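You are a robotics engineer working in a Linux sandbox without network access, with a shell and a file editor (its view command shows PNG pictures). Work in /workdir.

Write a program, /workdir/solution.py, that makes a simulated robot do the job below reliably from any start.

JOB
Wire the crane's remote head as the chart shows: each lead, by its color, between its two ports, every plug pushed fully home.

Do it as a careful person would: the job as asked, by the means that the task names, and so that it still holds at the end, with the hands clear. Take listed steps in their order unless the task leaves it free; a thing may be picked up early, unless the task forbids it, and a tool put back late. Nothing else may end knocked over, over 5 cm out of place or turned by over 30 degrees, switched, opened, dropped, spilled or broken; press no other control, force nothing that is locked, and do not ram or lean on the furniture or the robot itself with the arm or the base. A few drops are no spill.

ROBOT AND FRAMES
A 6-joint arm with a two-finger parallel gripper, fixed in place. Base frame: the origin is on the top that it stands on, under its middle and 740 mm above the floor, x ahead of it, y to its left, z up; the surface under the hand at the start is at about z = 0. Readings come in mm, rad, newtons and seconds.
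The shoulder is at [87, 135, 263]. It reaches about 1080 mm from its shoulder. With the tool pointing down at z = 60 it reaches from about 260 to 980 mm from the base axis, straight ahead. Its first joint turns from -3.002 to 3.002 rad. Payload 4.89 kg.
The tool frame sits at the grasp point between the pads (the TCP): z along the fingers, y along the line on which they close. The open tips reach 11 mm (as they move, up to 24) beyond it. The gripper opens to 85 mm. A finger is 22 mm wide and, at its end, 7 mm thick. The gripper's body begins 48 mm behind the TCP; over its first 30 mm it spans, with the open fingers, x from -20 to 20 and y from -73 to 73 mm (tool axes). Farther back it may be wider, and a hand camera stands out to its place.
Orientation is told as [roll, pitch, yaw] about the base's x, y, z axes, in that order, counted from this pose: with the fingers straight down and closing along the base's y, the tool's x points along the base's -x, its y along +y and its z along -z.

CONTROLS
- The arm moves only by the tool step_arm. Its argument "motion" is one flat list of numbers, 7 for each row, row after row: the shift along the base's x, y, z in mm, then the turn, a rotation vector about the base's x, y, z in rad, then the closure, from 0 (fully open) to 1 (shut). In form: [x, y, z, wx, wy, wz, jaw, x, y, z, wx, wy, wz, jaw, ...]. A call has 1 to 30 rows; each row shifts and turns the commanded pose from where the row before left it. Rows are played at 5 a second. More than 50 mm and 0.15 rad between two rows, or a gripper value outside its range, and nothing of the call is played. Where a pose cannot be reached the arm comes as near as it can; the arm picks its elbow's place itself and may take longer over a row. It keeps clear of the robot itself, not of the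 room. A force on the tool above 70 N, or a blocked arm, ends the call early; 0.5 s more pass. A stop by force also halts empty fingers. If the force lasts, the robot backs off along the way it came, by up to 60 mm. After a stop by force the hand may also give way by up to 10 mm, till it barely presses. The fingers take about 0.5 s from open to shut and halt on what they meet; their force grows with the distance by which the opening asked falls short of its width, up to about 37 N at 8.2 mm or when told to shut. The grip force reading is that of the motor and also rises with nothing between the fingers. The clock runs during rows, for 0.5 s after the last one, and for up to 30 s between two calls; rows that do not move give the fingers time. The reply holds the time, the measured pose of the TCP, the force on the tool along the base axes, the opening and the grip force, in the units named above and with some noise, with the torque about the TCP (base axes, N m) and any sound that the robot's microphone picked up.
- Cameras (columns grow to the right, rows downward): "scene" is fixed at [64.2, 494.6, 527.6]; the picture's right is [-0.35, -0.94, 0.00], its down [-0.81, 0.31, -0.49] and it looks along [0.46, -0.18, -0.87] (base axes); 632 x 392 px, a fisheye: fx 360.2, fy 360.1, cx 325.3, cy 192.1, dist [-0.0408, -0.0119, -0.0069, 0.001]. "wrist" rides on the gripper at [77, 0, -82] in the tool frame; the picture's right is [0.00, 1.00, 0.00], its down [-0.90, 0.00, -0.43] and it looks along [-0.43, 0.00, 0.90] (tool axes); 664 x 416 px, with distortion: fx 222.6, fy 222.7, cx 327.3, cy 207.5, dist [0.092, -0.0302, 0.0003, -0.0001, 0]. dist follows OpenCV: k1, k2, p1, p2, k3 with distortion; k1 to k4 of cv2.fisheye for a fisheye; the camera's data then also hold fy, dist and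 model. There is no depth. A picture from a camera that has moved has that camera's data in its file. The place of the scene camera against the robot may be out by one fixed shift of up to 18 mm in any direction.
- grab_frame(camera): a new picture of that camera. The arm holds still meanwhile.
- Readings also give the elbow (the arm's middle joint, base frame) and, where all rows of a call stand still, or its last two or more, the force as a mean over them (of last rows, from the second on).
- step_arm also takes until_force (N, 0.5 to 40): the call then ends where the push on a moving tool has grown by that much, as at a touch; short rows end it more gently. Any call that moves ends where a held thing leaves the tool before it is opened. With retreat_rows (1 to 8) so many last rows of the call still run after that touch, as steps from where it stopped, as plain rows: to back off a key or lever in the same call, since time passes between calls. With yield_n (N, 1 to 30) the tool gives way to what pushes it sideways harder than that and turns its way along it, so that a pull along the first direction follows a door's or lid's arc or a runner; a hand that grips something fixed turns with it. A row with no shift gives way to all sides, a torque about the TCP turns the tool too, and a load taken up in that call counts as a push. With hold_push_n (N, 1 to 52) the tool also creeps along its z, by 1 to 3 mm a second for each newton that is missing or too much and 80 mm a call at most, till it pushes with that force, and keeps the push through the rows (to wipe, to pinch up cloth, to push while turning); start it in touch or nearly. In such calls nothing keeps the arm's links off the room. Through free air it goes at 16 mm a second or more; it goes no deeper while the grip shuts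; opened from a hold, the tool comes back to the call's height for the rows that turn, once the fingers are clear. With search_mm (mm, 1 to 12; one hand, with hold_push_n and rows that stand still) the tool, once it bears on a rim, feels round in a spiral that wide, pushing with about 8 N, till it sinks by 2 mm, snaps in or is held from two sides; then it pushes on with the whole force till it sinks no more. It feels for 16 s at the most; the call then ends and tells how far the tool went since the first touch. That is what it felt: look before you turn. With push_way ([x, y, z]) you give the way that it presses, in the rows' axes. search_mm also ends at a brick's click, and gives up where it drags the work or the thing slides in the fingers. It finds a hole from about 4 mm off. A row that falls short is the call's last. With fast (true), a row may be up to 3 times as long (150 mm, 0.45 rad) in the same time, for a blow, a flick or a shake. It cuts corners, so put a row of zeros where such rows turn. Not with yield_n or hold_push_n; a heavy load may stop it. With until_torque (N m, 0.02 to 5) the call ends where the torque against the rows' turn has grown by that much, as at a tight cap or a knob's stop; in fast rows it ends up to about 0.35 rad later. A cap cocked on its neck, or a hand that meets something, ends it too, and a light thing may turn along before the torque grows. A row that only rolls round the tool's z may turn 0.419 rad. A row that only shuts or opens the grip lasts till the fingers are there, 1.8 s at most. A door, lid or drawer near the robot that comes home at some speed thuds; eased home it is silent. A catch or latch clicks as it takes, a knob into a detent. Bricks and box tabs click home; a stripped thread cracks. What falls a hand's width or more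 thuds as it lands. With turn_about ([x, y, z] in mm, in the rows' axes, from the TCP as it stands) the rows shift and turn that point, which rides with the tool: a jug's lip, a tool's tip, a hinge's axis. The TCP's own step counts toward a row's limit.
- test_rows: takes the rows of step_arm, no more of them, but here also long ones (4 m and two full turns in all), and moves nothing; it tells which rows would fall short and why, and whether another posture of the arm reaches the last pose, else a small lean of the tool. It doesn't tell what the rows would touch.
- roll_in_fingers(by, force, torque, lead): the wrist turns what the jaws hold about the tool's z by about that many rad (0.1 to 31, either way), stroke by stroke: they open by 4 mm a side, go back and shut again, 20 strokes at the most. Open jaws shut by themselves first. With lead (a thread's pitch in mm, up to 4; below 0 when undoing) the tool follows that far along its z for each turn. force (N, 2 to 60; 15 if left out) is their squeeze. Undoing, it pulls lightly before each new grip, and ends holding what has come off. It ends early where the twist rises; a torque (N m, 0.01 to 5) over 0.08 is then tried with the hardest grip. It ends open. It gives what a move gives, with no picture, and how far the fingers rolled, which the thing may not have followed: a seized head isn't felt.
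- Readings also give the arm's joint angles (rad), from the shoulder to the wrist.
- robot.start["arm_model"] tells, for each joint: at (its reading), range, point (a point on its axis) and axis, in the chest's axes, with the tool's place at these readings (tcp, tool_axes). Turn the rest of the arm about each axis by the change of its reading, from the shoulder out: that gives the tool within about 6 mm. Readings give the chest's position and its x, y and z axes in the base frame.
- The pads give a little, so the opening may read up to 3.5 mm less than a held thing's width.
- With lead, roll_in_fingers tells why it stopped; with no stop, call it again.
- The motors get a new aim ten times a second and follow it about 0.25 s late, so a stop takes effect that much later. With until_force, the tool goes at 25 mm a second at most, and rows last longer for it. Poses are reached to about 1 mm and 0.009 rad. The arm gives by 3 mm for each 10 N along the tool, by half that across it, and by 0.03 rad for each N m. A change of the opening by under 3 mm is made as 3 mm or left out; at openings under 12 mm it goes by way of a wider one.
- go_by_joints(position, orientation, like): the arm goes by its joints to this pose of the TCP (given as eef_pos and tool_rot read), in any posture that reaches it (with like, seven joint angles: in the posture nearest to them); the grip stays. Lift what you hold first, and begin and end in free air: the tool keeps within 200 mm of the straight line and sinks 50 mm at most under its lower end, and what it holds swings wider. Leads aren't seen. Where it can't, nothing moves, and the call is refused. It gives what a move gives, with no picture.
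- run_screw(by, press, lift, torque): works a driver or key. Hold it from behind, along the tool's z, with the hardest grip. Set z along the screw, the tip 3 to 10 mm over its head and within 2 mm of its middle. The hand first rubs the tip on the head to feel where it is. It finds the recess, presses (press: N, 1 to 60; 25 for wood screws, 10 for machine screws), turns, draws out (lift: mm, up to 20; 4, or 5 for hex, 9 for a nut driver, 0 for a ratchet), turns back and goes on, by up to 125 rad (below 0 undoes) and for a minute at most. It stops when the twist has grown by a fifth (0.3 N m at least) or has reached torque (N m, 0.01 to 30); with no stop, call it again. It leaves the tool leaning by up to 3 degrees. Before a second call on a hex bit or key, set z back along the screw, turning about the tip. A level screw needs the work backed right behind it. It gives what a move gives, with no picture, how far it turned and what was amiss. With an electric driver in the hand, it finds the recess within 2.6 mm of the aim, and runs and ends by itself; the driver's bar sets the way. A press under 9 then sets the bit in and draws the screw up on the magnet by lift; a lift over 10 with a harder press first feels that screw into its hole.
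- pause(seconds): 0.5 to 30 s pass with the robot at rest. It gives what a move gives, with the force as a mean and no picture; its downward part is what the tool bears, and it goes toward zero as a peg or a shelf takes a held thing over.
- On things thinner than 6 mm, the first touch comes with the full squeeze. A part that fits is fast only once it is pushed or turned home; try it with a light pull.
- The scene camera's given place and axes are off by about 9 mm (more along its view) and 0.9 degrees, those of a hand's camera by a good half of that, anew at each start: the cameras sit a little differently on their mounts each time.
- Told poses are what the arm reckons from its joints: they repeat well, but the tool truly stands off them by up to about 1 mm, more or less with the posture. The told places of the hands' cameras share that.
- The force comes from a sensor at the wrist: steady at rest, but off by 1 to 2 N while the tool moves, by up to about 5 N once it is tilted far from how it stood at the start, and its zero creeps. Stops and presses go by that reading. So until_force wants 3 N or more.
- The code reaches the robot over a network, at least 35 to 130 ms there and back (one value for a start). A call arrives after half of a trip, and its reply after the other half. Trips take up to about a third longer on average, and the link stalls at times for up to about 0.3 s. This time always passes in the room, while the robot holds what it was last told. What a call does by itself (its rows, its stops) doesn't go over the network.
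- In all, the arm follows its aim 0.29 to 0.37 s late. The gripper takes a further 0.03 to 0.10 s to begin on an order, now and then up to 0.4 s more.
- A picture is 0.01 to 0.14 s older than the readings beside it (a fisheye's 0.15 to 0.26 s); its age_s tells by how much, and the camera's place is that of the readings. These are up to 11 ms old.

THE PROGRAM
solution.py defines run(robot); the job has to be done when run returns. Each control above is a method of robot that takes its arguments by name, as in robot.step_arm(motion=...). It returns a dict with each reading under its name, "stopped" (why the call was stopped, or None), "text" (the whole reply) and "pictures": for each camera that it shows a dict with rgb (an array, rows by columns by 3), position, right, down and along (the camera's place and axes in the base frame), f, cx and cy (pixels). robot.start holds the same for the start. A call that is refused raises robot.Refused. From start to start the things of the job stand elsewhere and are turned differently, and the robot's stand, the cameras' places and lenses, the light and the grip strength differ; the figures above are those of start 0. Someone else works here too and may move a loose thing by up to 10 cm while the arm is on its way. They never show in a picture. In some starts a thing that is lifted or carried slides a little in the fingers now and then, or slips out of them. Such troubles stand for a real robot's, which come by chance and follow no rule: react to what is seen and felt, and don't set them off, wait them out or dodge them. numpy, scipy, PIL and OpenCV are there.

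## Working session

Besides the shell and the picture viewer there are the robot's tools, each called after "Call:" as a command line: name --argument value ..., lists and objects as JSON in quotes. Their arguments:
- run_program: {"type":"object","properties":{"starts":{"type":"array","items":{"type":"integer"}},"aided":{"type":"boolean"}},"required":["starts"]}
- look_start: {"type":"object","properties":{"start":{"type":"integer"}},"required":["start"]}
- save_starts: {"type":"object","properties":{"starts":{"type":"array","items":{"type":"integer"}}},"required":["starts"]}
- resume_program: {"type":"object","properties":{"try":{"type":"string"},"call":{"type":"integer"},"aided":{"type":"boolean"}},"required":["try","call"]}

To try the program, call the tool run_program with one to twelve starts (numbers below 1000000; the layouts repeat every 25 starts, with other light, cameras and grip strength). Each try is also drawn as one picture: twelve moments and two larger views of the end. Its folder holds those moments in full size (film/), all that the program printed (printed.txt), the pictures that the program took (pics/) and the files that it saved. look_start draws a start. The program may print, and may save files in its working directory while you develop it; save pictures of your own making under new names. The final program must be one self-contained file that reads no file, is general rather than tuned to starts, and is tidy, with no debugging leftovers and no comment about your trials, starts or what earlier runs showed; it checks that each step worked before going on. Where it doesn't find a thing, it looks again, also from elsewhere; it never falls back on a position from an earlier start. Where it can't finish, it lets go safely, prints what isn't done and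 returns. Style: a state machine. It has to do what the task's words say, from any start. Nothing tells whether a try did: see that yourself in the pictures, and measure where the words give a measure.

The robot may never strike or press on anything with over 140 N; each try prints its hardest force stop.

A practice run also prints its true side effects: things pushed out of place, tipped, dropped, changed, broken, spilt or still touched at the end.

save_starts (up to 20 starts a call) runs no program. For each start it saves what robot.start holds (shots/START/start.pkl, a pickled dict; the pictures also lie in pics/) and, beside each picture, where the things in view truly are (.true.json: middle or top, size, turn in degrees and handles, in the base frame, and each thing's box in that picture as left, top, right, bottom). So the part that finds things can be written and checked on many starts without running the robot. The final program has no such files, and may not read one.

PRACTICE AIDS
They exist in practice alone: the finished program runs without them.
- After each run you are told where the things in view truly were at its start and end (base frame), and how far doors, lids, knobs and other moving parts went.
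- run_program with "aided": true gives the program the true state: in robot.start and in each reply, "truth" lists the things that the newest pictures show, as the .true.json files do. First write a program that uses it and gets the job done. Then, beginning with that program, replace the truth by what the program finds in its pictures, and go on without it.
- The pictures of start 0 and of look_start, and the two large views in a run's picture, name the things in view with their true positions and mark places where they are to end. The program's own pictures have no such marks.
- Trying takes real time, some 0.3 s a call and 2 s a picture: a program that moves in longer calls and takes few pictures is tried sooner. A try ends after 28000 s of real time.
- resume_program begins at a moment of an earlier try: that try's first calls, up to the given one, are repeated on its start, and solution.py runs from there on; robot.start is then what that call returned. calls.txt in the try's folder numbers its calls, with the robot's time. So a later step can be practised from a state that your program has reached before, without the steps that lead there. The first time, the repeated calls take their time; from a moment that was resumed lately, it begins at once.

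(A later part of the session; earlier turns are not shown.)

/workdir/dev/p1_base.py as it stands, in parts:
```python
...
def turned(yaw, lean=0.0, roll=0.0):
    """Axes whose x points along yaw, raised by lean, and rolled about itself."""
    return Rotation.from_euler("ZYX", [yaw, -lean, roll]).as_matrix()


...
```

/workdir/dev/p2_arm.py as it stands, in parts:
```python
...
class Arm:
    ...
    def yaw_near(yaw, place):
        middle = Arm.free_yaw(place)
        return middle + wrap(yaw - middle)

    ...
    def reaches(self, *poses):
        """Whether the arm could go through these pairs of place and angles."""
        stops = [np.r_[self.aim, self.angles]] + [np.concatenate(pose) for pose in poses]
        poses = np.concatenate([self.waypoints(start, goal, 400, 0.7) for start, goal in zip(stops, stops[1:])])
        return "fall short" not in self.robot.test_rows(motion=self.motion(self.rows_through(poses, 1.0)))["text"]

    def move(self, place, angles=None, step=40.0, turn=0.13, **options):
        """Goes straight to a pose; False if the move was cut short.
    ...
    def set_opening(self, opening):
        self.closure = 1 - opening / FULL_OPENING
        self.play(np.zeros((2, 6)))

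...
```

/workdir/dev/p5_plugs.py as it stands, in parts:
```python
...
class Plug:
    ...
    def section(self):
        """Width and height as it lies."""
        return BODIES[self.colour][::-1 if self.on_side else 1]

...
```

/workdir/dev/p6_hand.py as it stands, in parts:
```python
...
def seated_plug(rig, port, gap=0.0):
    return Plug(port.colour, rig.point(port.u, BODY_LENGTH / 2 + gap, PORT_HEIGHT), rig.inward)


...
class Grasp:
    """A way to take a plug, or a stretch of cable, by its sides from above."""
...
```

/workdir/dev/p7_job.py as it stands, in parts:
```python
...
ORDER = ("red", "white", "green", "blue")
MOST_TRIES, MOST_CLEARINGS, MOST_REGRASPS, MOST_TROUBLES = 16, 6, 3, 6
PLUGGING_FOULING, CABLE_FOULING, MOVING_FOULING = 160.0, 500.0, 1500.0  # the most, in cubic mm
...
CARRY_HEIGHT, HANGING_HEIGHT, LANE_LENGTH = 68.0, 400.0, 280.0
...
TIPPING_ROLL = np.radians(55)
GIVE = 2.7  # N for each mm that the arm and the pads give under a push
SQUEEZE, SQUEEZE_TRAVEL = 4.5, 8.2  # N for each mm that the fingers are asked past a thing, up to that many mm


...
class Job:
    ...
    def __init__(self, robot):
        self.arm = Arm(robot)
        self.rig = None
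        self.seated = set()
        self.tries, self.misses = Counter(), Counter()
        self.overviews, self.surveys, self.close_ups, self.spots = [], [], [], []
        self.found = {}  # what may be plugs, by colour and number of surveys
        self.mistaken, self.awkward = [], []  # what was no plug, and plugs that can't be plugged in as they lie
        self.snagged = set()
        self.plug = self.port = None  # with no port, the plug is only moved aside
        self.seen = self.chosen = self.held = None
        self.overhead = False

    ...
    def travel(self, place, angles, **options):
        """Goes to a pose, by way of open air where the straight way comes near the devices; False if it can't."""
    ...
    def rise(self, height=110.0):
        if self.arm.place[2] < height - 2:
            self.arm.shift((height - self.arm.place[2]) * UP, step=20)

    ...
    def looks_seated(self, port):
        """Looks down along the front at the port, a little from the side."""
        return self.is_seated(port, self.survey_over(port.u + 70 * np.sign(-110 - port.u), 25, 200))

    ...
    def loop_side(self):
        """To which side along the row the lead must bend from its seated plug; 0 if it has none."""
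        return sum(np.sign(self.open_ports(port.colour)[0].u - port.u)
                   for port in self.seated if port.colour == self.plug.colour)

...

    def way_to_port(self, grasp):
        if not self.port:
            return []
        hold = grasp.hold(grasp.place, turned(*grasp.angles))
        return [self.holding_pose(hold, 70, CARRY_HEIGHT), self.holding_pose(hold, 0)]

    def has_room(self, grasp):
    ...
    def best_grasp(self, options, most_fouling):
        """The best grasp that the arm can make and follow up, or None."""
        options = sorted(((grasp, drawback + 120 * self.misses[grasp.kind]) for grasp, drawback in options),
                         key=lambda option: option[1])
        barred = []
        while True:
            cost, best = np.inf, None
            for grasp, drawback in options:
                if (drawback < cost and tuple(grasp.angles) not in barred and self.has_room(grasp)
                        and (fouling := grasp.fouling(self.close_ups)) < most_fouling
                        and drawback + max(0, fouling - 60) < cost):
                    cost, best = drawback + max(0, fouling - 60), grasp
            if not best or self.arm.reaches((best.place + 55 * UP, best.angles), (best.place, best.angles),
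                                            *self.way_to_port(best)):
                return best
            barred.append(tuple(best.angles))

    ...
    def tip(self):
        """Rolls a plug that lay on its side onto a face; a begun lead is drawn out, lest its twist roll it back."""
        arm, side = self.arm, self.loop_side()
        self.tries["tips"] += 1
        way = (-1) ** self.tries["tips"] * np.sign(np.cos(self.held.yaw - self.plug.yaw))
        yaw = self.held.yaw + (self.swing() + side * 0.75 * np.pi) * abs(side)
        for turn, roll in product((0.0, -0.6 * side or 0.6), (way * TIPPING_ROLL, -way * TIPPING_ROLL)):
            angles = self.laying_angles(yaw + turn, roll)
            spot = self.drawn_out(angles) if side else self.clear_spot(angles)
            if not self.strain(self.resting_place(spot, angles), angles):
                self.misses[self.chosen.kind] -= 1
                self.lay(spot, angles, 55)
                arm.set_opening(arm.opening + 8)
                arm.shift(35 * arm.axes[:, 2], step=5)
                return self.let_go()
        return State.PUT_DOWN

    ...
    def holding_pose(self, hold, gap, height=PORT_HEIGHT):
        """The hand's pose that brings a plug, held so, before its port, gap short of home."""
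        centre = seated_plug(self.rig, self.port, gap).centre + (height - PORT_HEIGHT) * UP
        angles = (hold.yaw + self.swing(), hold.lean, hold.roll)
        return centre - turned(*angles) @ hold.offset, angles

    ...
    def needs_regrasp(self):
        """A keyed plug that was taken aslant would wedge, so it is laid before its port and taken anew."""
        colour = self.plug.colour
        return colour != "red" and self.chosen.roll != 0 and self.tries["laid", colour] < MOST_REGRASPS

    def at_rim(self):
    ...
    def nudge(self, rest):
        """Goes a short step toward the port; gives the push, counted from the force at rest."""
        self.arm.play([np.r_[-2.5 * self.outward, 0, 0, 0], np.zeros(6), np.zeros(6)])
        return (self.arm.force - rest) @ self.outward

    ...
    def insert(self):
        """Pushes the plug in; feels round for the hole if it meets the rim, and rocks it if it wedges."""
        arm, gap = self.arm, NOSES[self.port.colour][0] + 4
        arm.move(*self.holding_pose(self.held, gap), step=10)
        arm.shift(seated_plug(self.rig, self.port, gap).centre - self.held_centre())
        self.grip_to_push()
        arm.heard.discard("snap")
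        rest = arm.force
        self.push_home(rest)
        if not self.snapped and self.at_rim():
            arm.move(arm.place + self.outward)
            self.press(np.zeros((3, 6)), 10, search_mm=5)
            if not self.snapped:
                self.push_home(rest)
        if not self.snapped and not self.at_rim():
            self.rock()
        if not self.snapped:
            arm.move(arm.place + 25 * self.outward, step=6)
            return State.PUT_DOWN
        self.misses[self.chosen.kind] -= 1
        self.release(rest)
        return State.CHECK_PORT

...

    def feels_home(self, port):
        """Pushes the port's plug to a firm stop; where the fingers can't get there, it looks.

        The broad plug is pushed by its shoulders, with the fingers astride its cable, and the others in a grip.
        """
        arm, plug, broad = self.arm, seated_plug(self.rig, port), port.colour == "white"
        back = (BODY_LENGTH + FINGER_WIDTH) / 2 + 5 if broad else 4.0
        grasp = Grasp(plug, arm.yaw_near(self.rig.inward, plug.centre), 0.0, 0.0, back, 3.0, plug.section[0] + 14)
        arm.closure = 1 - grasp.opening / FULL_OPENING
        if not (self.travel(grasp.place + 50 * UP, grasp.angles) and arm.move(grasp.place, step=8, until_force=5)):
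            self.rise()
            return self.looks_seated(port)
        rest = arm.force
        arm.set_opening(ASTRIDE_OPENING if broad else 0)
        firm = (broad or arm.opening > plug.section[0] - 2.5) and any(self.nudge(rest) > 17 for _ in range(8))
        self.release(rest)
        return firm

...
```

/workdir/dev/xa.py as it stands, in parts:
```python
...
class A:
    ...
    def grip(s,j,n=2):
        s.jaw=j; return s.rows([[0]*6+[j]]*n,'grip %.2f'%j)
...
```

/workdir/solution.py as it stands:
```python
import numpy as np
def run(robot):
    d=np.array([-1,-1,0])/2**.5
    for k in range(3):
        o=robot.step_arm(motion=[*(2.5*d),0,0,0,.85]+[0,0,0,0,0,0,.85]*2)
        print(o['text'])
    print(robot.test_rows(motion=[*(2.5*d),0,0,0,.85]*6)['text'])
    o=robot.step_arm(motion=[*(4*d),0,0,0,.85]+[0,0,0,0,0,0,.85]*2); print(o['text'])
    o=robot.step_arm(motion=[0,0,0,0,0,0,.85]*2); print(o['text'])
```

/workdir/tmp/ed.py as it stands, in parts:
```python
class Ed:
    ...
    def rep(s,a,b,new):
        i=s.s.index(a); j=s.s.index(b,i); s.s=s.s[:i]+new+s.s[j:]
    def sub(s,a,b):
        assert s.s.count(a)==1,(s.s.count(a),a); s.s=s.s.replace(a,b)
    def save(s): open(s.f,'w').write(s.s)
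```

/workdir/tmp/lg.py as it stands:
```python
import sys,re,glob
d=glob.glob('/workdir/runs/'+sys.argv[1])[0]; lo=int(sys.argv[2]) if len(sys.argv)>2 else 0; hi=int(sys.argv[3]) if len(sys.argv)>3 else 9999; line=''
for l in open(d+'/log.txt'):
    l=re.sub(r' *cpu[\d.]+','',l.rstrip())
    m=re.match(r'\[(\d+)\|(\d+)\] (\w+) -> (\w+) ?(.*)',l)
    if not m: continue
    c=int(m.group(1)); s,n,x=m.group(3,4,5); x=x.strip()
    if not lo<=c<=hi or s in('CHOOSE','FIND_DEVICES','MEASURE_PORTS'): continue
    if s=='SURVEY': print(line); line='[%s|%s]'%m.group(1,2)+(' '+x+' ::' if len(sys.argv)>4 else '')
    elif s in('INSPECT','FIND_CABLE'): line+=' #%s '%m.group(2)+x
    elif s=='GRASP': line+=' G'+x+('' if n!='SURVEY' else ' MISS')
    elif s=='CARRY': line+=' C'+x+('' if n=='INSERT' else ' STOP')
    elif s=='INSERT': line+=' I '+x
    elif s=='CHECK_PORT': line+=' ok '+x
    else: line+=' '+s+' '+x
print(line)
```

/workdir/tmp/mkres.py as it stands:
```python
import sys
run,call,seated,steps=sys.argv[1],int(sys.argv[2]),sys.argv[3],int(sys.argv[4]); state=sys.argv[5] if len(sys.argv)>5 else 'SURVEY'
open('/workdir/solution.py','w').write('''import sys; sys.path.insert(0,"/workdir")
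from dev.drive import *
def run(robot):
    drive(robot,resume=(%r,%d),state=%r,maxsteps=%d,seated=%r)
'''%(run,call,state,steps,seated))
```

View /workdir/tmp/g.png

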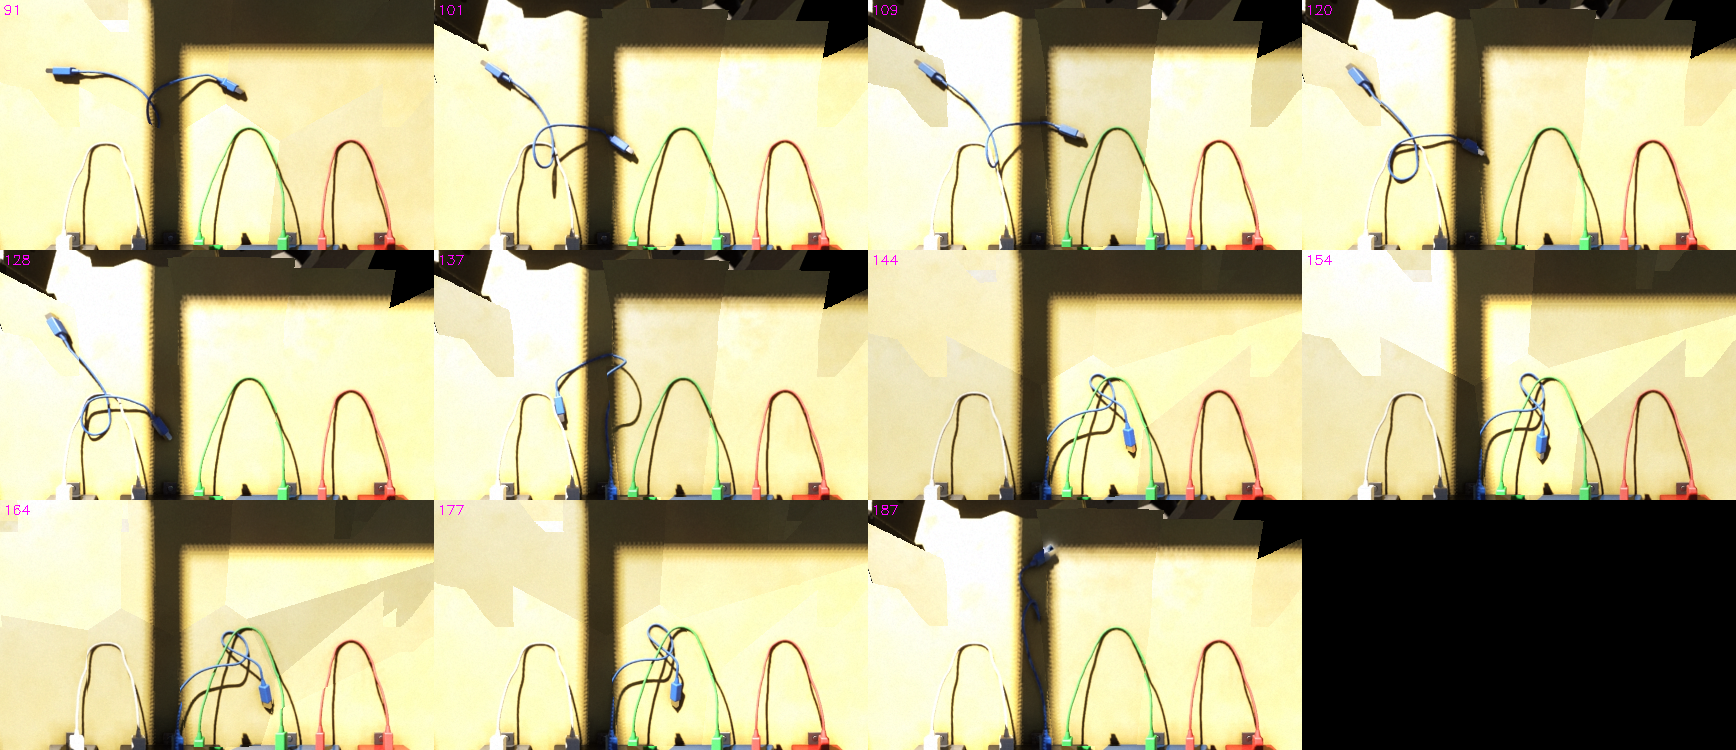

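```bash
cd /workdir && cat tmp/ed.py && python - <<'E'
import sys; sys.path.insert(0,'/workdir')
from tmp.ed import Ed
e=Ed('dev/p7_job.py')
e.sub('''        """A keyed plug that was taken aslant would wedge, so it is laid before its port and taken anew."""
        colour = self.plug.colour
        return colour != "red" and self.chosen.roll != 0 and self.tries["laid", colour] < MOST_REGRASPS
''','''        """A broad plug that was taken aslant would wedge, so it is laid before its port and taken anew."""
        return self.plug.colour == "white" and self.chosen.roll != 0 and self.tries["laid", "white"] < MOST_REGRASPS
''')
e.sub('''    def way_to_port(self, grasp):
        if not self.port:
            return []
        hold = grasp.hold(grasp.place, turned(*grasp.angles))
        return [self.holding_pose(hold, 70, CARRY_HEIGHT), self.holding_pose(hold, 0)]
''','''    def way_to_port(self, grasp, gap=0.0):
        if not self.port:
            return []
        hold = grasp.hold(grasp.place, turned(*grasp.angles))
        return [self.holding_pose(hold, 70, CARRY_HEIGHT), self.holding_pose(hold, gap)]
''')
e.sub('''                                            *self.way_to_port(best)):''','''                                            *self.way_to_port(best, -PUSH_DEPTH)):''')
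e.sub('''GIVE = 2.7  # N for each mm that the arm and the pads give under a push
''','''GIVE = 2.7  # N for each mm that the arm and the pads give under a push
PUSH_DEPTH = 11.0  # the arm must be able to aim this far past the touch
''')
e.rep('''    def feels_home(self, port):''','''        rest = arm.force
        arm.set_opening(ASTRIDE''','''    def pushing_grasp(self, port):
        """Where the hand pushes a seated plug from, leaning as little as the arm's reach allows; None if it can't.

        The broad plug is pushed by its shoulders, with the fingers astride its cable, and the others in a grip.
        """
        plug = seated_plug(self.rig, port)
        back, play = ((BODY_LENGTH + FINGER_WIDTH) / 2 + 5, 5.0) if port.colour == "white" else (4.0, 0.0)
        for lean in np.radians([0, 10, 20]):
            grasp = Grasp(plug, self.arm.yaw_near(plug.yaw, plug.centre), lean, 0.0, back, 3.0, plug.section[0] + 14)
            if self.arm.reaches((grasp.place + 50 * UP, grasp.angles), (grasp.place, grasp.angles),
                                (grasp.place - (play + PUSH_DEPTH) * self.outward, grasp.angles)):
                return grasp
        return None

    def feels_home(self, port):
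        """Pushes the port's plug to a firm stop; where the fingers can't get there, it looks."""
        arm, grasp, broad = self.arm, self.pushing_grasp(port), port.colour == "white"
        if grasp:
            arm.closure = 1 - grasp.opening / FULL_OPENING
        if not (grasp and self.travel(grasp.place + 50 * UP, grasp.angles)
                and arm.move(grasp.place, step=8, until_force=5)):
            self.rise()
            return self.looks_seated(port)
''')
e.sub('''firm = (broad or arm.opening > plug.section[0] - 2.5) and any(self.nudge(rest) > 17 for _ in range(8))''',
'''firm = (broad or arm.opening > grasp.plug.section[0] - 2.5) and any(self.nudge(rest) > 17 for _ in range(8))''')
e.sub('''        arm, side = self.arm, self.loop_side()
        self.tries["tips"] += 1
        way = (-1) ** self.tries["tips"] * np.sign(np.cos(self.held.yaw - self.plug.yaw))
''','''        arm, side, colour = self.arm, self.loop_side(), self.plug.colour
        self.tries["tips", colour] += 1
        if self.tries["tips", colour] % 3 == 0 and not side:
            self.snagged ^= {colour}
        way = (-1) ** self.tries["tips", colour] * np.sign(np.cos(self.held.yaw - self.plug.yaw))
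''')
e.sub('''        self.snagged = set()
''','''        self.snagged = set()  # leads that caught or stay twisted: they are taken at another place and lifted clear
''')
e.sub('MOST_TRIES, MOST_CLEARINGS, MOST_REGRASPS, MOST_TROUBLES = 16, 6, 3, 6','MOST_TRIES, MOST_CLEARINGS, MOST_REGRASPS, MOST_TROUBLES = 20, 6, 3, 6')
e.save()
E
sed -n '/def pushing_grasp/,/def press_home/p' dev/p7_job.py; python tmp/mkres.py 051_start343 389 rwgb 2 PRESS_HOME
```

```text
class Ed:
    def __init__(s,f): s.f=f; s.s=open(f).read()
    def rep(s,a,b,new):
        i=s.s.index(a); j=s.s.index(b,i); s.s=s.s[:i]+new+s.s[j:]
    def sub(s,a,b):
        assert s.s.count(a)==1,(s.s.count(a),a); s.s=s.s.replace(a,b)
    def save(s): open(s.f,'w').write(s.s)
    def pushing_grasp(self, port):
        """Where the hand pushes a seated plug from, leaning as little as the arm's reach allows; None if it can't.

        The broad plug is pushed by its shoulders, with the fingers astride its cable, and the others in a grip.
        """
        plug = seated_plug(self.rig, port)
        back, play = ((BODY_LENGTH + FINGER_WIDTH) / 2 + 5, 5.0) if port.colour == "white" else (4.0, 0.0)
        for lean in np.radians([0, 10, 20]):
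            grasp = Grasp(plug, self.arm.yaw_near(plug.yaw, plug.centre), lean, 0.0, back, 3.0, plug.section[0] + 14)
            if self.arm.reaches((grasp.place + 50 * UP, grasp.angles), (grasp.place, grasp.angles),
                                (grasp.place - (play + PUSH_DEPTH) * self.outward, grasp.angles)):
                return grasp
        return None

    def feels_home(self, port):
        """Pushes the port's plug to a firm stop; where the fingers can't get there, it looks."""
        arm, grasp, broad = self.arm, self.pushing_grasp(port), port.colour == "white"
        if grasp:
            arm.closure = 1 - grasp.opening / FULL_OPENING
        if not (grasp and self.travel(grasp.place + 50 * UP, grasp.angles)
                and arm.move(grasp.place, step=8, until_force=5)):
            self.rise()
            return self.looks_seated(port)
        rest = arm.force
        arm.set_opening(ASTRIDE_OPENING if broad else 0)
        firm = (broad or arm.opening > grasp.plug.section[0] - 2.5) and any(self.nudge(rest) > 17 for _ in range(8))
        self.release(rest)
        return firm

    def press_home(self):
```

Call:
resume_program --try "051_start343" --call 389 --aided true

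```text
start 343: the program ran to its end; ended at 717 s after 100 calls; force stops 0; side effects: none; picture: runs/055_start343/film.png
truly, at the start (base frame, mm): red lead middle [787.0, -411.0, 3.0]; red plug middle [708.0, -327.0, 7.0], turned 56.0 degrees; red plug middle [679.0, -370.0, 7.0], turned 56.0 degrees; green lead middle [846.0, -283.0, 3.0]; green plug middle [784.0, -167.0, 7.0], turned 39.0 degrees; green plug middle [744.0, -200.0, 7.0], turned 39.0 degrees; blue lead middle [668.0, 53.0, 3.0]; blue plug middle [722.0, -67.0, 7.0], turned -167.0 degrees; blue plug middle [672.0, -79.0, 7.0], turned -167.0 degrees; white lead middle [508.0, -57.0, 3.0]; white plug middle [616.0, -96.0, 7.0], turned -123.0 degrees; white plug middle [588.0, -140.0, 7.0], turned -123.0 degrees; wiring chart middle [312.0, -414.0, 183.0], turned 135.0 degrees
truly, at the end (base frame, mm): red lead middle [745.0, -321.0, 21.0]; red plug middle [630.0, -360.0, 40.0], turned 135.0 degrees; red plug middle [705.0, -434.0, 39.0], turned 135.0 degrees; green lead middle [620.0, -179.0, 20.0]; green plug middle [477.0, -209.0, 40.0], turned 135.0 degrees; green plug middle [587.0, -319.0, 40.0], turned 135.0 degrees; blue lead middle [576.0, -134.0, 21.0]; blue plug middle [544.0, -276.0, 40.0], turned 135.0 degrees; blue plug middle [435.0, -167.0, 40.0], turned 135.0 degrees; white lead middle [429.0, -6.0, 22.0]; white plug middle [394.0, -123.0, 40.0], turned 135.0 degrees; white plug middle [312.0, -42.0, 40.0], turned 135.0 degrees; wiring chart middle [312.0, -414.0, 183.0], turned 135.0 degrees
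 | 8 {}
```

```bash
cd /workdir && grep -v "CHECK_ALL" runs/055_start343/moves.txt | tail -22 | cut -c1-200; python tmp/seq.py 051_start335 t 69,77,88,99,110,121
```

```text
452 PRESS_HOME t 673.6 2 {} [421.6, -96.4, 58.1] [0.005, 0.002, -2.358] F [-0.8, -0.5, 0.6] w 12.9 0.1 q7 1.731  ['mean force: [-0.72, -0.63, 0.58]']
453 PRESS_HOME t 674.9 3 {} [419.5, -98.1, 57.9] [0.005, 0.0, -2.358] F [-0.7, -0.3, 0.4] w 12.9 0.0 q7 1.723  ['mean force: [-0.8, -0.46, 0.36]']
454 PRESS_HOME t 676.2 3 {} [417.5, -100.0, 57.7] [0.005, 0.002, -2.358] F [-0.6, -0.4, 0.1] w 12.9 0.1 q7 1.716  ['mean force: [-0.78, -0.52, 0.23]']
455 PRESS_HOME t 677.5 3 {} [416.6, -100.6, 57.8] [0.005, 0.002, -2.358] F [1.4, 1.3, 0.1] w 12.9 0.2 q7 1.71  ['mean force: [1.05, 1.13, 0.16]']
456 PRESS_HOME t 678.8 3 {} [416.5, -100.9, 58.3] [-0.002, 0.009, -2.356] F [6.8, 8.5, 0.8] w 12.9 0.0 q7 1.703  ['mean force: [6.83, 8.47, 0.93]']
457 PRESS_HOME t 680.0 3 {} [416.2, -101.0, 58.6] [0.0, 0.016, -2.355] F [13.8, 13.3, -0.4] w 12.9 0.4 q7 1.696  ['mean force: [13.49, 13.19, -0.23]']
458 PRESS_HOME t 681.1 2 {} [416.6, -100.7, 58.4] [-0.002, 0.0, -2.356] F [-0.1, 0.3, -0.2] w 12.9 0.0 q7 1.712  []
459 PRESS_HOME t 682.4 2 {} [416.6, -100.7, 58.4] [-0.002, 0.0, -2.356] F [-0.8, -0.3, 0.0] w 26.9 0.1 q7 1.712  ['mean force: [-0.63, -0.15, 0.06]']
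460 PRESS_HOME t 683.9 4 {} [417.0, -100.8, 109.3] [0.0, 0.0, -2.356] F [-0.6, -0.4, -0.1] w 26.9 0.0 q7 1.712  []
461 test_rows would fall short: row 3 (row 3: the arm would meet the robot's body; short by 10.0 mm and 0.0 rad; no clear posture reaches the last pose from here; i
462 test_rows every row is in reach
463 PRESS_HOME t 685.5 4 {} [343.3, -11.8, 109.4] [-0.005, -0.178, -2.356] F [-0.1, -1.2, 0.1] w 34.7 0.0 q7 1.979  []
464 PRESS_HOME t 688.4 8 {'until_force': 5} [342.7, -12.2, 60.3] [-0.005, -0.177, -2.356] F [-0.6, -0.7, 1.0] w 34.7 0.1 q7 1.977  []
465 PRESS_HOME t 689.7 2 {} [342.7, -12.2, 60.3] [-0.005, -0.177, -2.356] F [-0.8, -0.5, 0.8] w 12.9 0.1 q7 1.977  ['mean force: [-0.59, -0.59, 0.78]']
466 PRESS_HOME t 690.9 3 {} [341.6, -13.2, 60.3] [-0.005, -0.177, -2.356] F [-0.8, -0.6, 0.5] w 12.9 0.0 q7 1.97  ['mean force: [-0.61, -0.64, 0.61]']
467 PRESS_HOME t 692.2 3 {} [339.4, -15.3, 60.1] [-0.005, -0.177, -2.356] F [-0.9, -0.5, 0.5] w 12.9 0.1 q7 1.962  ['mean force: [-0.77, -0.6, 0.4]']
468 PRESS_HOME t 693.5 3 {} [338.5, -16.8, 60.0] [-0.005, -0.175, -2.356] F [1.8, 1.7, 0.5] w 12.9 0.3 q7 1.953  ['mean force: [1.54, 1.57, 0.46]']
469 PRESS_HOME t 694.8 3 {} [338.3, -17.1, 60.2] [-0.005, -0.168, -2.356] F [5.9, 6.1, 0.1] w 12.9 0.2 q7 1.946  ['mean force: [5.89, 6.19, 0.22]']
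470 PRESS_HOME t 696.1 3 {} [337.8, -17.5, 60.4] [-0.002, -0.156, -2.356] F [12.6, 14.3, -1.5] w 12.9 0.1 q7 1.934  ['mean force: [12.6, 13.91, -1.02]']
471 PRESS_HOME t 697.2 2 {} [338.5, -16.3, 60.1] [0.0, -0.176, -2.356] F [0.4, -1.7, 0.2] w 13.1 0.2 q7 1.957  []
472 PRESS_HOME t 698.5 2 {} [338.4, -16.3, 60.1] [0.0, -0.176, -2.356] F [-0.7, -0.9, 0.2] w 27.1 0.0 q7 1.957  ['mean force: [-0.47, -0.96, 0.4]']
473 PRESS_HOME t 700.0 4 {} [337.8, -16.5, 109.8] [0.0, -0.176, -2.356] F [-0.9, -0.6, 0.1] w 27.1 0.1 q7 1.957  []
```

View /workdir/tmp/g.png

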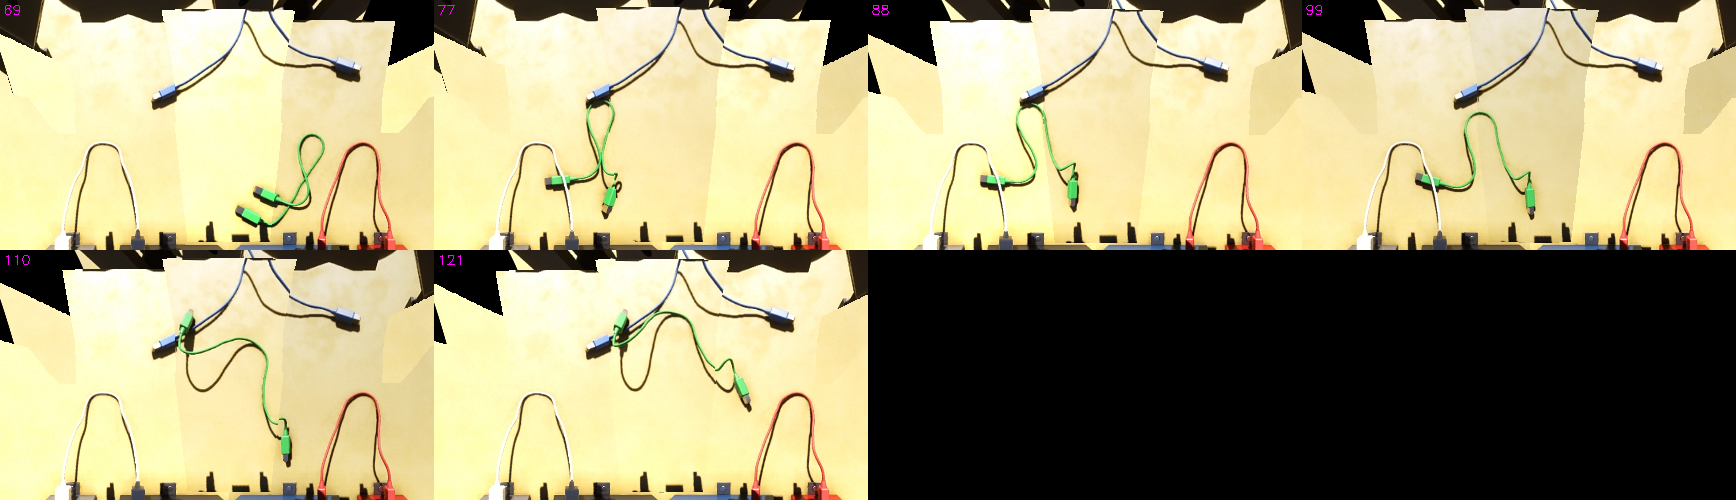

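```bash
cd /workdir && python tmp/mkres.py 051_start335 305 rw 150 SURVEY; sed -n 300,310p runs/051_start335/calls.txt
```

```text
300 508.8 s step_arm
301 510.2 s step_arm
302 519.8 s step_arm
303 523.6 s step_arm
304 525.0 s step_arm
305 526.8 s step_arm
306 528.6 s step_arm
307 528.7 s grab_frame
308 530.8 s step_arm
309 530.9 s grab_frame
310 533.0 s step_arm
```

Call:
resume_program --try "051_start335" --call 305 --aided true

```text
start 335: the program ran to its end; ended at 2017 s after 898 calls; force stops 0; side effects: none; picture: runs/056_start335/film.png
truly, at the start (base frame, mm): red lead middle [293.0, -830.0, 3.0]; red plug middle [363.0, -744.0, 7.0], turned -33.0 degrees; red plug middle [320.0, -716.0, 7.0], turned -33.0 degrees; green lead middle [350.0, -709.0, 7.0]; green plug middle [334.0, -639.0, 7.0], turned -28.0 degrees; green plug middle [288.0, -614.0, 7.0], turned -28.0 degrees; blue lead middle [449.0, -298.0, 3.0]; blue plug middle [450.0, -429.0, 7.0], turned 169.0 degrees; blue plug middle [399.0, -419.0, 7.0], turned 169.0 degrees; white lead middle [389.0, -459.0, 3.0]; white plug middle [359.0, -570.0, 6.0], turned 152.0 degrees; white plug middle [313.0, -546.0, 6.0], turned 152.0 degrees
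truly, at the end (base frame, mm): red lead middle [347.0, -808.0, 23.0]; red plug middle [241.0, -750.0, 40.0], turned 90.0 degrees; red plug middle [241.0, -855.0, 40.0], turned 90.0 degrees; green lead middle [411.0, -522.0, 17.0]; green plug middle [239.0, -535.0, 40.0], turned 90.0 degrees; green plug middle [522.0, -620.0, 7.0], turned 159.0 degrees; blue lead middle [362.0, -551.0, 25.0]; blue plug middle [239.0, -475.0, 40.0], turned -90.0 degrees; blue plug middle [239.0, -629.0, 40.0], turned -90.0 degrees; white lead middle [349.0, -357.0, 21.0]; white plug middle [242.0, -415.0, 40.0], turned 90.0 degrees; white plug middle [241.0, -300.0, 40.0], turned 90.0 degrees
g:tip hook g:? g:miss g:bad g:miss g:tip rock G^ g:tip g:? g:mv g:miss g:miss g:tip g:tip g:tip srch g:noins g:tip g:tip g:tip g:tip g:tip g:tip b:tip B rock b:noins B | 7 {}
```

```bash
cd /workdir && python tmp/lg.py 056_start335; cat tmp/top.py | head -30; cat tmp/pm.py | head -20
```

```text
[305|0] #7 G(-203,86,7) h-18 m0.80 ERR(10,-1,-3) dy-179 tp0 >0 HIGH {L0 b4 op30 sw18 f0 c25} Gw13.9 TIP to(-147,104) TIP
[342|11] #17 G(-286,117,7) h-95 m0.81 ERR(-3,0,0) dy0 tp0 >-155 HIGH {none of 224} #20 G(-150,108,9) h-8 m0.78 p-6 ERR(15,1,-1) dy-180 tp0 >0 HIGH {L0 b4 op30 sw8 f0 c25} Gw30.4 MISS
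[373|24] #31 G(-150,103,9) h-7 m0.81 p-4 ERR(10,-0,-0) dy-179 tp0 >0 HIGH {L20 b2 op30 sw7 f0 c51} Gw19.5 PUT_DOWN to(-105,103)
[405|35] #42 G(-108,101,7) h8 m0.78 ERR(10,1,-3) dy-178 tp0 >0 HIGH {FL-33 b0 op30 sw-8 f0 c72} Gw30.0 MISS
[433|46] #53 G(-107,100,9) h7 m0.81 p-3 ERR(10,0,-1) dy-179 tp0 >0 HIGH {FL-18 b2 op30 sw-7 f0 c38} Gw13.9 TIP to(-107,225) TIP
[468|57] #63 G(-282,119,7) h-88 m0.77 ERR(-2,1,0) dy1 tp0 >-155 HIGH {FL-33 b8 op30 sw88 f31 c21} Gw15.2 Clane(-335,322)>(-155,108) (3.8,0.7,0.4) p1 I 12.8:7 10.4:9 9.8:14 9.5:19 r9.1 r7.7 r3.4S r3.3S ok 
[519|69] #73 G(-316,309,7) h172 m0.80 ERR(12,-0,0) dy-178 tp0 >0 {L0 b4 op30 sw-172 f0 c132} Gw13.9 TIP out(-214,351)
[549|77] #83 G(-189,311,9) h131 m0.84 p-2 ERR(12,1,1) dy180 tp0 >0 {none of 192} #86 G(-189,311,9) h131 m0.84 p-2 ERR(12,1,1) dy180 tp0 >aside {L-25 r-13 b2 hi op24 f80 c197} Gw14.9 PUT_DOWN to(-10,181) TIP
[588|90] #93 G(-13,179,7) h70 m0.84 ERR(10,2,-1) dy-180 tp0 >0 {FL-18 b2 op30 sw-70 f0 c35} Gw30.0 MISS
[606|97] #100 G(-13,179,7) h70 m0.83 ERR(10,2,-1) dy-180 tp0 >0 {FL0 b4 op30 sw-70 f0 c64} Gw30.4 MISS
[624|104] #107 G(-14,179,7) h70 m0.82 ERR(10,2,-1) dy-180 tp0 >0 {L0 b4 op30 sw-70 f0 c63} Gw13.9 TIP out(-214,351)
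[654|111] #117 G(-225,346,7) h149 m0.79 ERR(12,-1,-2) dy-180 tp0 >0 {L0 b4 op30 sw-149 f0 c166} Gw13.9 TIP out(-325,310)
[687|121] #125 G(-298,298,8) h165 m0.83 p-2 ERR(12,1,1) dy-170 tp0 >0 {L0 b4 op30 sw-165 f0 c121} Gw13.9 TIP out(-214,351)
[716|129] #135 G(-222,339,7) h148 m0.85 ERR(12,-1,-1) dy-180 tp0 >0 {L0 b4 op30 sw-148 f0 c159} Gw14.5 C(9.3,-2.5,0.9) p-1 y155 I 14.2:0 11.9:0 11.4:4 11.4:12 srch11.2 11.1:12(-5,-0) PUT_DOWN to(8,150)
[763|140] #143 G(9,146,7) h37 m0.86 ERR(3,-2,0) dy12 tp0 >0 {L20 b2 op30 sw-37 f0 c63} Gw13.9 TIP out(-214,351)
[794|147] #151 G(-192,315,7) h139 m0.85 ERR(11,3,0) dy-165 tp0 >0 {L20 b-1 op30 sw-139 f42 c64} Gw13.9 TIP out(-39,335)
[824|155] #158 G(-47,327,7) h113 m0.85 ERR(4,-2,0) dy19 tp0 >0 {L20 b2 op30 sw-113 f0 c106} Gw13.9 TIP out(-214,351)
[852|162] #166 G(-198,321,7) h143 m0.83 ERR(11,2,0) dy-159 tp0 >0 {L20 b2 op30 sw-143 f0 c65} Gw13.9 TIP out(-39,335)
[882|170] #173 G(-47,323,7) h113 m0.85 ERR(4,-2,0) dy20 tp0 >0 {L20 b2 op30 sw-113 f0 c104} Gw13.9 TIP out(-214,351)
[910|177] #181 G(-202,323,8) h145 m0.84 p-3 ERR(11,2,1) dy-162 tp0 >0 {L20 b2 op30 sw-145 f0 c64} Gw13.9 TIP out(-39,335)
[940|185] #191 B(-211,270,7) h-66 m0.78 ERR(16,2,0) dy-170 tp0 >-215 {FL-33 b0 op30 sw66 f10 c172} Gw13.9 TIP to(-211,330) TIP
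[973|195] #201 B(-215,326,7) h-60 m0.83 ERR(17,-2,0) dy-180 tp0 >-215 {FL-33 b0 op30 sw60 f0 c179} Gw15.2 C(15.8,0.6,0.7) p1 y-180 I 3.8:13(2,-6) ok 
[1017|207] #210 B(-23,354,7) h132 m0.81 ERR(12,1,0) dy-180 tp0 >-60 {L0 r7 b12 op30 sw-132 f68 c152} Gw15.2 C(9.9,0.2,0.4) p0 y-180 I 9.2:6(6,-2) 8.6:13(4,-3) 8.5:17(5,-3) 8.6:25(5,-1) r9.1 r8.6 r8.2 r8.8 r9.1 r8.8 r8.2 r8.6 r8.8 r8.6 r8.6 r8.9 PUT_DOWN to(-60,89) TIP
[1070|215] #218 B(-41,58,7) h30 m0.82 ERR(10,1,0) dy-180 tp0 >-60 {L20 b2 op30 sw-30 f0 c5} Gw15.2 C(9.5,0.8,-0.1) p1 y-180 I -2.5:15(5,-3) ok 
[1114|224] PRESS_HOME  CHECK_ALL  FINISH 
"""top.py RUN:i,j ... : top view mosaics from the survey pictures beginning at these indices"""
import sys; sys.path.insert(0,'/workdir')
from dev.lib import *
ims=[]
for spec in sys.argv[1:]:
    r,idx=spec.split(':'); d=rundirs(r)[0]; o,a,m=pickle.load(open(d+'/cal.pkl','rb')); rig=Rig(o,a)
    meta=pickle.load(open(d+'/meta.pkl','rb'))
    for i0 in map(int,idx.split(',')):
        if i0<0: i0=len(meta)+i0
        ii=[i0]
        while ii[-1]+1<len(meta) and meta[ii[-1]+1]['tag'] in('SURVEY','CHOOSE','CHECK_ALL') and len(ii)<7: ii.append(ii[-1]+1)
        V=[v for v in views(d,idx=ii,mount=m) if v.place[2]>190]; c=1.8
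        u,v=np.meshgrid(np.arange(-620,300,c),np.arange(480,-10,-c)); g=rig.point(u,v,4)
        W=[sample(x.clear(),x.project(g))/np.linalg.norm(g-x.place,axis=-1)**2 for x in V]; I=np.array([sample(x.rgb,x.project(g)) for x in V])
        im=np.take_along_axis(I,np.argmax(W,0)[None,...,None],0)[0].copy()
        im=np.uint8(255*(im/255.)**1.4)
        for p in PORTS: cv2.circle(im,(int((p.u+620)/c),int(480/c)),4,{'red':(255,0,0),'green':(0,255,0),'blue':(0,0,255),'white':(255,255,255)}[p.colour],-1)
        ims.append(label(im,'%s %d'%(r,i0)))
grid(ims,min(3,len(ims)))
"""pm.py RUN idx-list [maps] : pictures (and maps) of a run"""
import sys
from dev.lib import *
ims=[]
for spec in sys.argv[2:]:
    r,idx=spec.split(':'); d=rundirs(r)[0]; o,an,m=pickle.load(open(d+'/cal.pkl','rb')); rig=Rig(o,an)
    V=views(d,mount=m,idx=[int(i) for i in idx.split(',')])
    for v in V:
        ims.append(label(v.rgb,f'{r} {v.i} {v.tag}'))
        if sys.argv[1]=='m': S=Survey(v,rig); ims.append(showmaps({c:S.map(c) for c in COLOURS},S.table))
sc=0.75 if len(ims)>9 else 1
grid([cv2.resize(np.uint8(np.clip(i,0,255)),None,fx=sc,fy=sc,interpolation=cv2.INTER_AREA) for i in ims],4 if sc<1 else (2 if len(ims) in(2,4) else 3))
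```

```bash
cd /workdir && python tmp/top.py 056_start335:0,57,69,77,90,111,121,129,140,147,155,162
```

```text
(no output)
```

View /workdir/tmp/g.png

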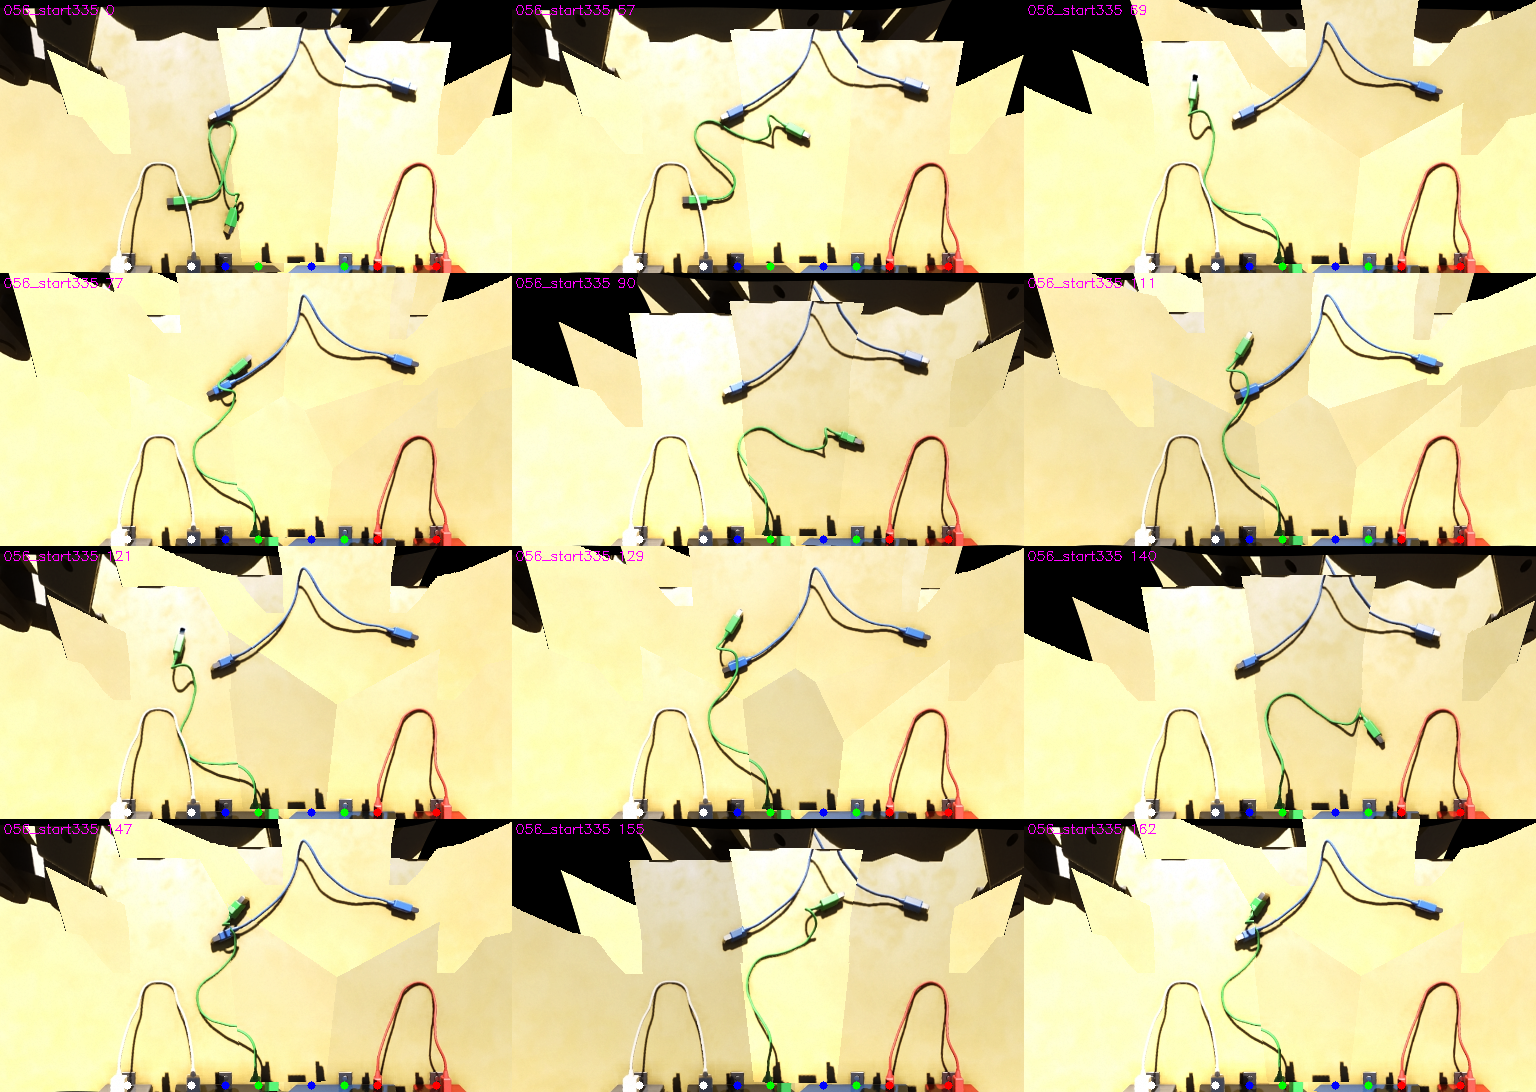

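```bash
cd /workdir && python tmp/pm.py p 056_start335:73,74,75,76 && grep -n "TIP" runs/056_start335/moves.txt | sed -n '20,45p' | cut -c1-170; grep -n "SECTIONS\|^NOSES\|^BODY_LENGTH\|^DEVICE_TOP" dev/p[345]*.py | head
```

```text
239:544 TIP t 921.1 2 {'until_force': 6.0} [588.9, -460.2, 85.0] [-0.963, -0.002, -0.787] F [0.7, -1.0, 0.4] w 13.9 44.0 q7 0.276  []
240:545 TIP t 924.9 15 {'until_force': 6} [588.6, -460.1, 30.1] [-0.964, -0.002, -0.789] F [0.7, -1.8, 0.9] w 13.9 44.3 q7 0.276  []
241:546 TIP t 926.3 2 {} [588.6, -460.1, 30.0] [-0.964, -0.002, -0.789] F [1.0, -2.1, 0.9] w 21.4 0.1 q7 0.276  ['mean force: [0.9, -1.77, 0.99]']
242:547 TIP t 928.9 9 {} [608.3, -440.6, 50.1] [-0.963, -0.002, -0.787] F [0.7, -1.8, 0.2] w 21.4 0.1 q7 0.337  []
243:548 TIP t 930.3 2 {} [608.2, -440.6, 50.1] [-0.963, -0.002, -0.789] F [0.6, -1.8, 0.0] w 29.7 0.0 q7 0.337  ['mean force: [0.62, -1.84, -0.05]']
244:549 TIP t 932.0 4 {} [608.0, -440.3, 110.2] [-0.958, 0.003, -0.785] F [1.1, -1.6, 0.3] w 29.7 0.1 q7 0.33  []
339:644 TIP t 1077.1 11 {} [413.6, -671.3, 80.3] [0.0, 0.003, -1.92] F [0.4, -0.8, -1.4] w 13.9 44.3 q7 0.656  []
340:645 TIP t 1080.5 7 {'until_force': 6.0} [450.2, -626.1, 81.9] [0.232, 0.002, -1.646] F [0.2, -0.9, -1.7] w 13.9 43.9 q7 0.387  []
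341:646 TIP t 1083.8 7 {'until_force': 6.0} [486.5, -580.3, 82.2] [0.459, -0.004, -1.375] F [0.3, -0.8, -1.9] w 13.9 43.5 q7 0.108  []
342:647 TIP t 1087.2 7 {'until_force': 6.0} [523.2, -534.5, 83.5] [0.694, -0.002, -1.101] F [0.7, -0.2, -1.5] w 13.9 43.9 q7 -0.223  []
343:648 TIP t 1090.5 7 {'until_force': 6.0} [559.7, -489.5, 85.4] [0.921, -0.002, -0.838] F [0.9, -0.1, -0.7] w 13.9 43.2 q7 -0.609  []
344:649 TIP t 1091.9 2 {'until_force': 6.0} [565.6, -481.8, 84.8] [0.955, -0.004, -0.789] F [1.1, 0.0, -1.1] w 13.9 43.6 q7 -0.681  []
345:650 TIP t 1095.7 15 {'until_force': 6} [566.5, -481.4, 30.2] [0.955, -0.004, -0.789] F [0.9, -0.2, -1.0] w 13.9 43.9 q7 -0.679  []
346:651 TIP t 1097.1 2 {} [566.5, -481.4, 30.2] [0.958, 0.005, -0.789] F [0.7, 0.1, -0.8] w 21.4 0.1 q7 -0.679  ['mean force: [1.02, 0.14, -0.87]']
347:652 TIP t 1099.5 8 {} [545.6, -501.6, 50.3] [0.958, 0.005, -0.789] F [1.2, 0.0, -1.0] w 21.4 0.0 q7 -0.724  []
348:653 TIP t 1101.0 2 {} [545.6, -501.6, 50.2] [0.967, 0.002, -0.789] F [1.1, 0.3, -1.1] w 29.7 0.2 q7 -0.733  ['mean force: [1.26, 0.41, -1.14]']
349:654 TIP t 1102.6 4 {} [545.8, -502.0, 110.2] [0.963, 0.0, -0.784] F [0.9, 0.5, -1.5] w 29.7 0.0 q7 -0.737  []
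375:680 TIP t 1137.7 11 {} [574.3, -461.3, 80.0] [0.002, -0.002, -0.517] F [0.3, -1.3, -1.7] w 13.9 44.2 q7 -0.41  []
376:681 TIP t 1141.0 7 {'until_force': 6.0} [561.1, -405.9, 82.6] [-0.482, 0.0, -0.653] F [0.1, -1.7, -1.1] w 13.9 43.5 q7 -0.072  []
377:682 TIP t 1144.3 7 {'until_force': 6.0} [547.7, -349.9, 85.1] [-0.963, -0.003, -0.782] F [0.5, -2.2, 0.2] w 13.9 44.3 q7 0.433  []
378:683 TIP t 1148.1 15 {'until_force': 6} [547.5, -349.8, 30.1] [-0.963, -0.003, -0.782] F [0.4, -2.2, 0.5] w 13.9 43.9 q7 0.433  []
379:684 TIP t 1149.5 2 {} [547.7, -349.9, 30.2] [-0.96, 0.003, -0.789] F [0.6, -2.2, 0.2] w 21.4 0.1 q7 0.436  ['mean force: [0.49, -2.23, 0.28]']
380:685 TIP t 1152.1 9 {} [567.6, -329.3, 50.3] [-0.96, 0.003, -0.789] F [0.5, -2.5, -0.5] w 21.4 0.1 q7 0.499  []
381:686 TIP t 1153.5 2 {} [567.6, -329.4, 50.2] [-0.96, 0.003, -0.789] F [0.3, -1.9, -0.4] w 29.7 0.0 q7 0.499  ['mean force: [0.57, -2.29, -0.27]']
382:687 TIP t 1155.1 4 {} [567.2, -329.2, 109.5] [-0.96, 0.003, -0.789] F [0.3, -2.2, 0.1] w 29.7 0.0 q7 0.499  []
404:709 TIP t 1186.1 11 {} [526.2, -389.3, 79.0] [0.002, 0.0, -0.264] F [0.5, -1.4, -1.4] w 13.9 44.2 q7 -0.656  []
dev/p3_rig.py:5:DEVICE_TOP = 76.0
dev/p5_plugs.py:6:BODY_LENGTH = 32.0
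dev/p5_plugs.py:8:NOSES = {"red": (10.0, 5.5, 5.5), "green": (13.0, 11.7, 8.0), "blue": (13.0, 11.7, 8.0), "white": (9.0, 14.0, 4.5)}
```

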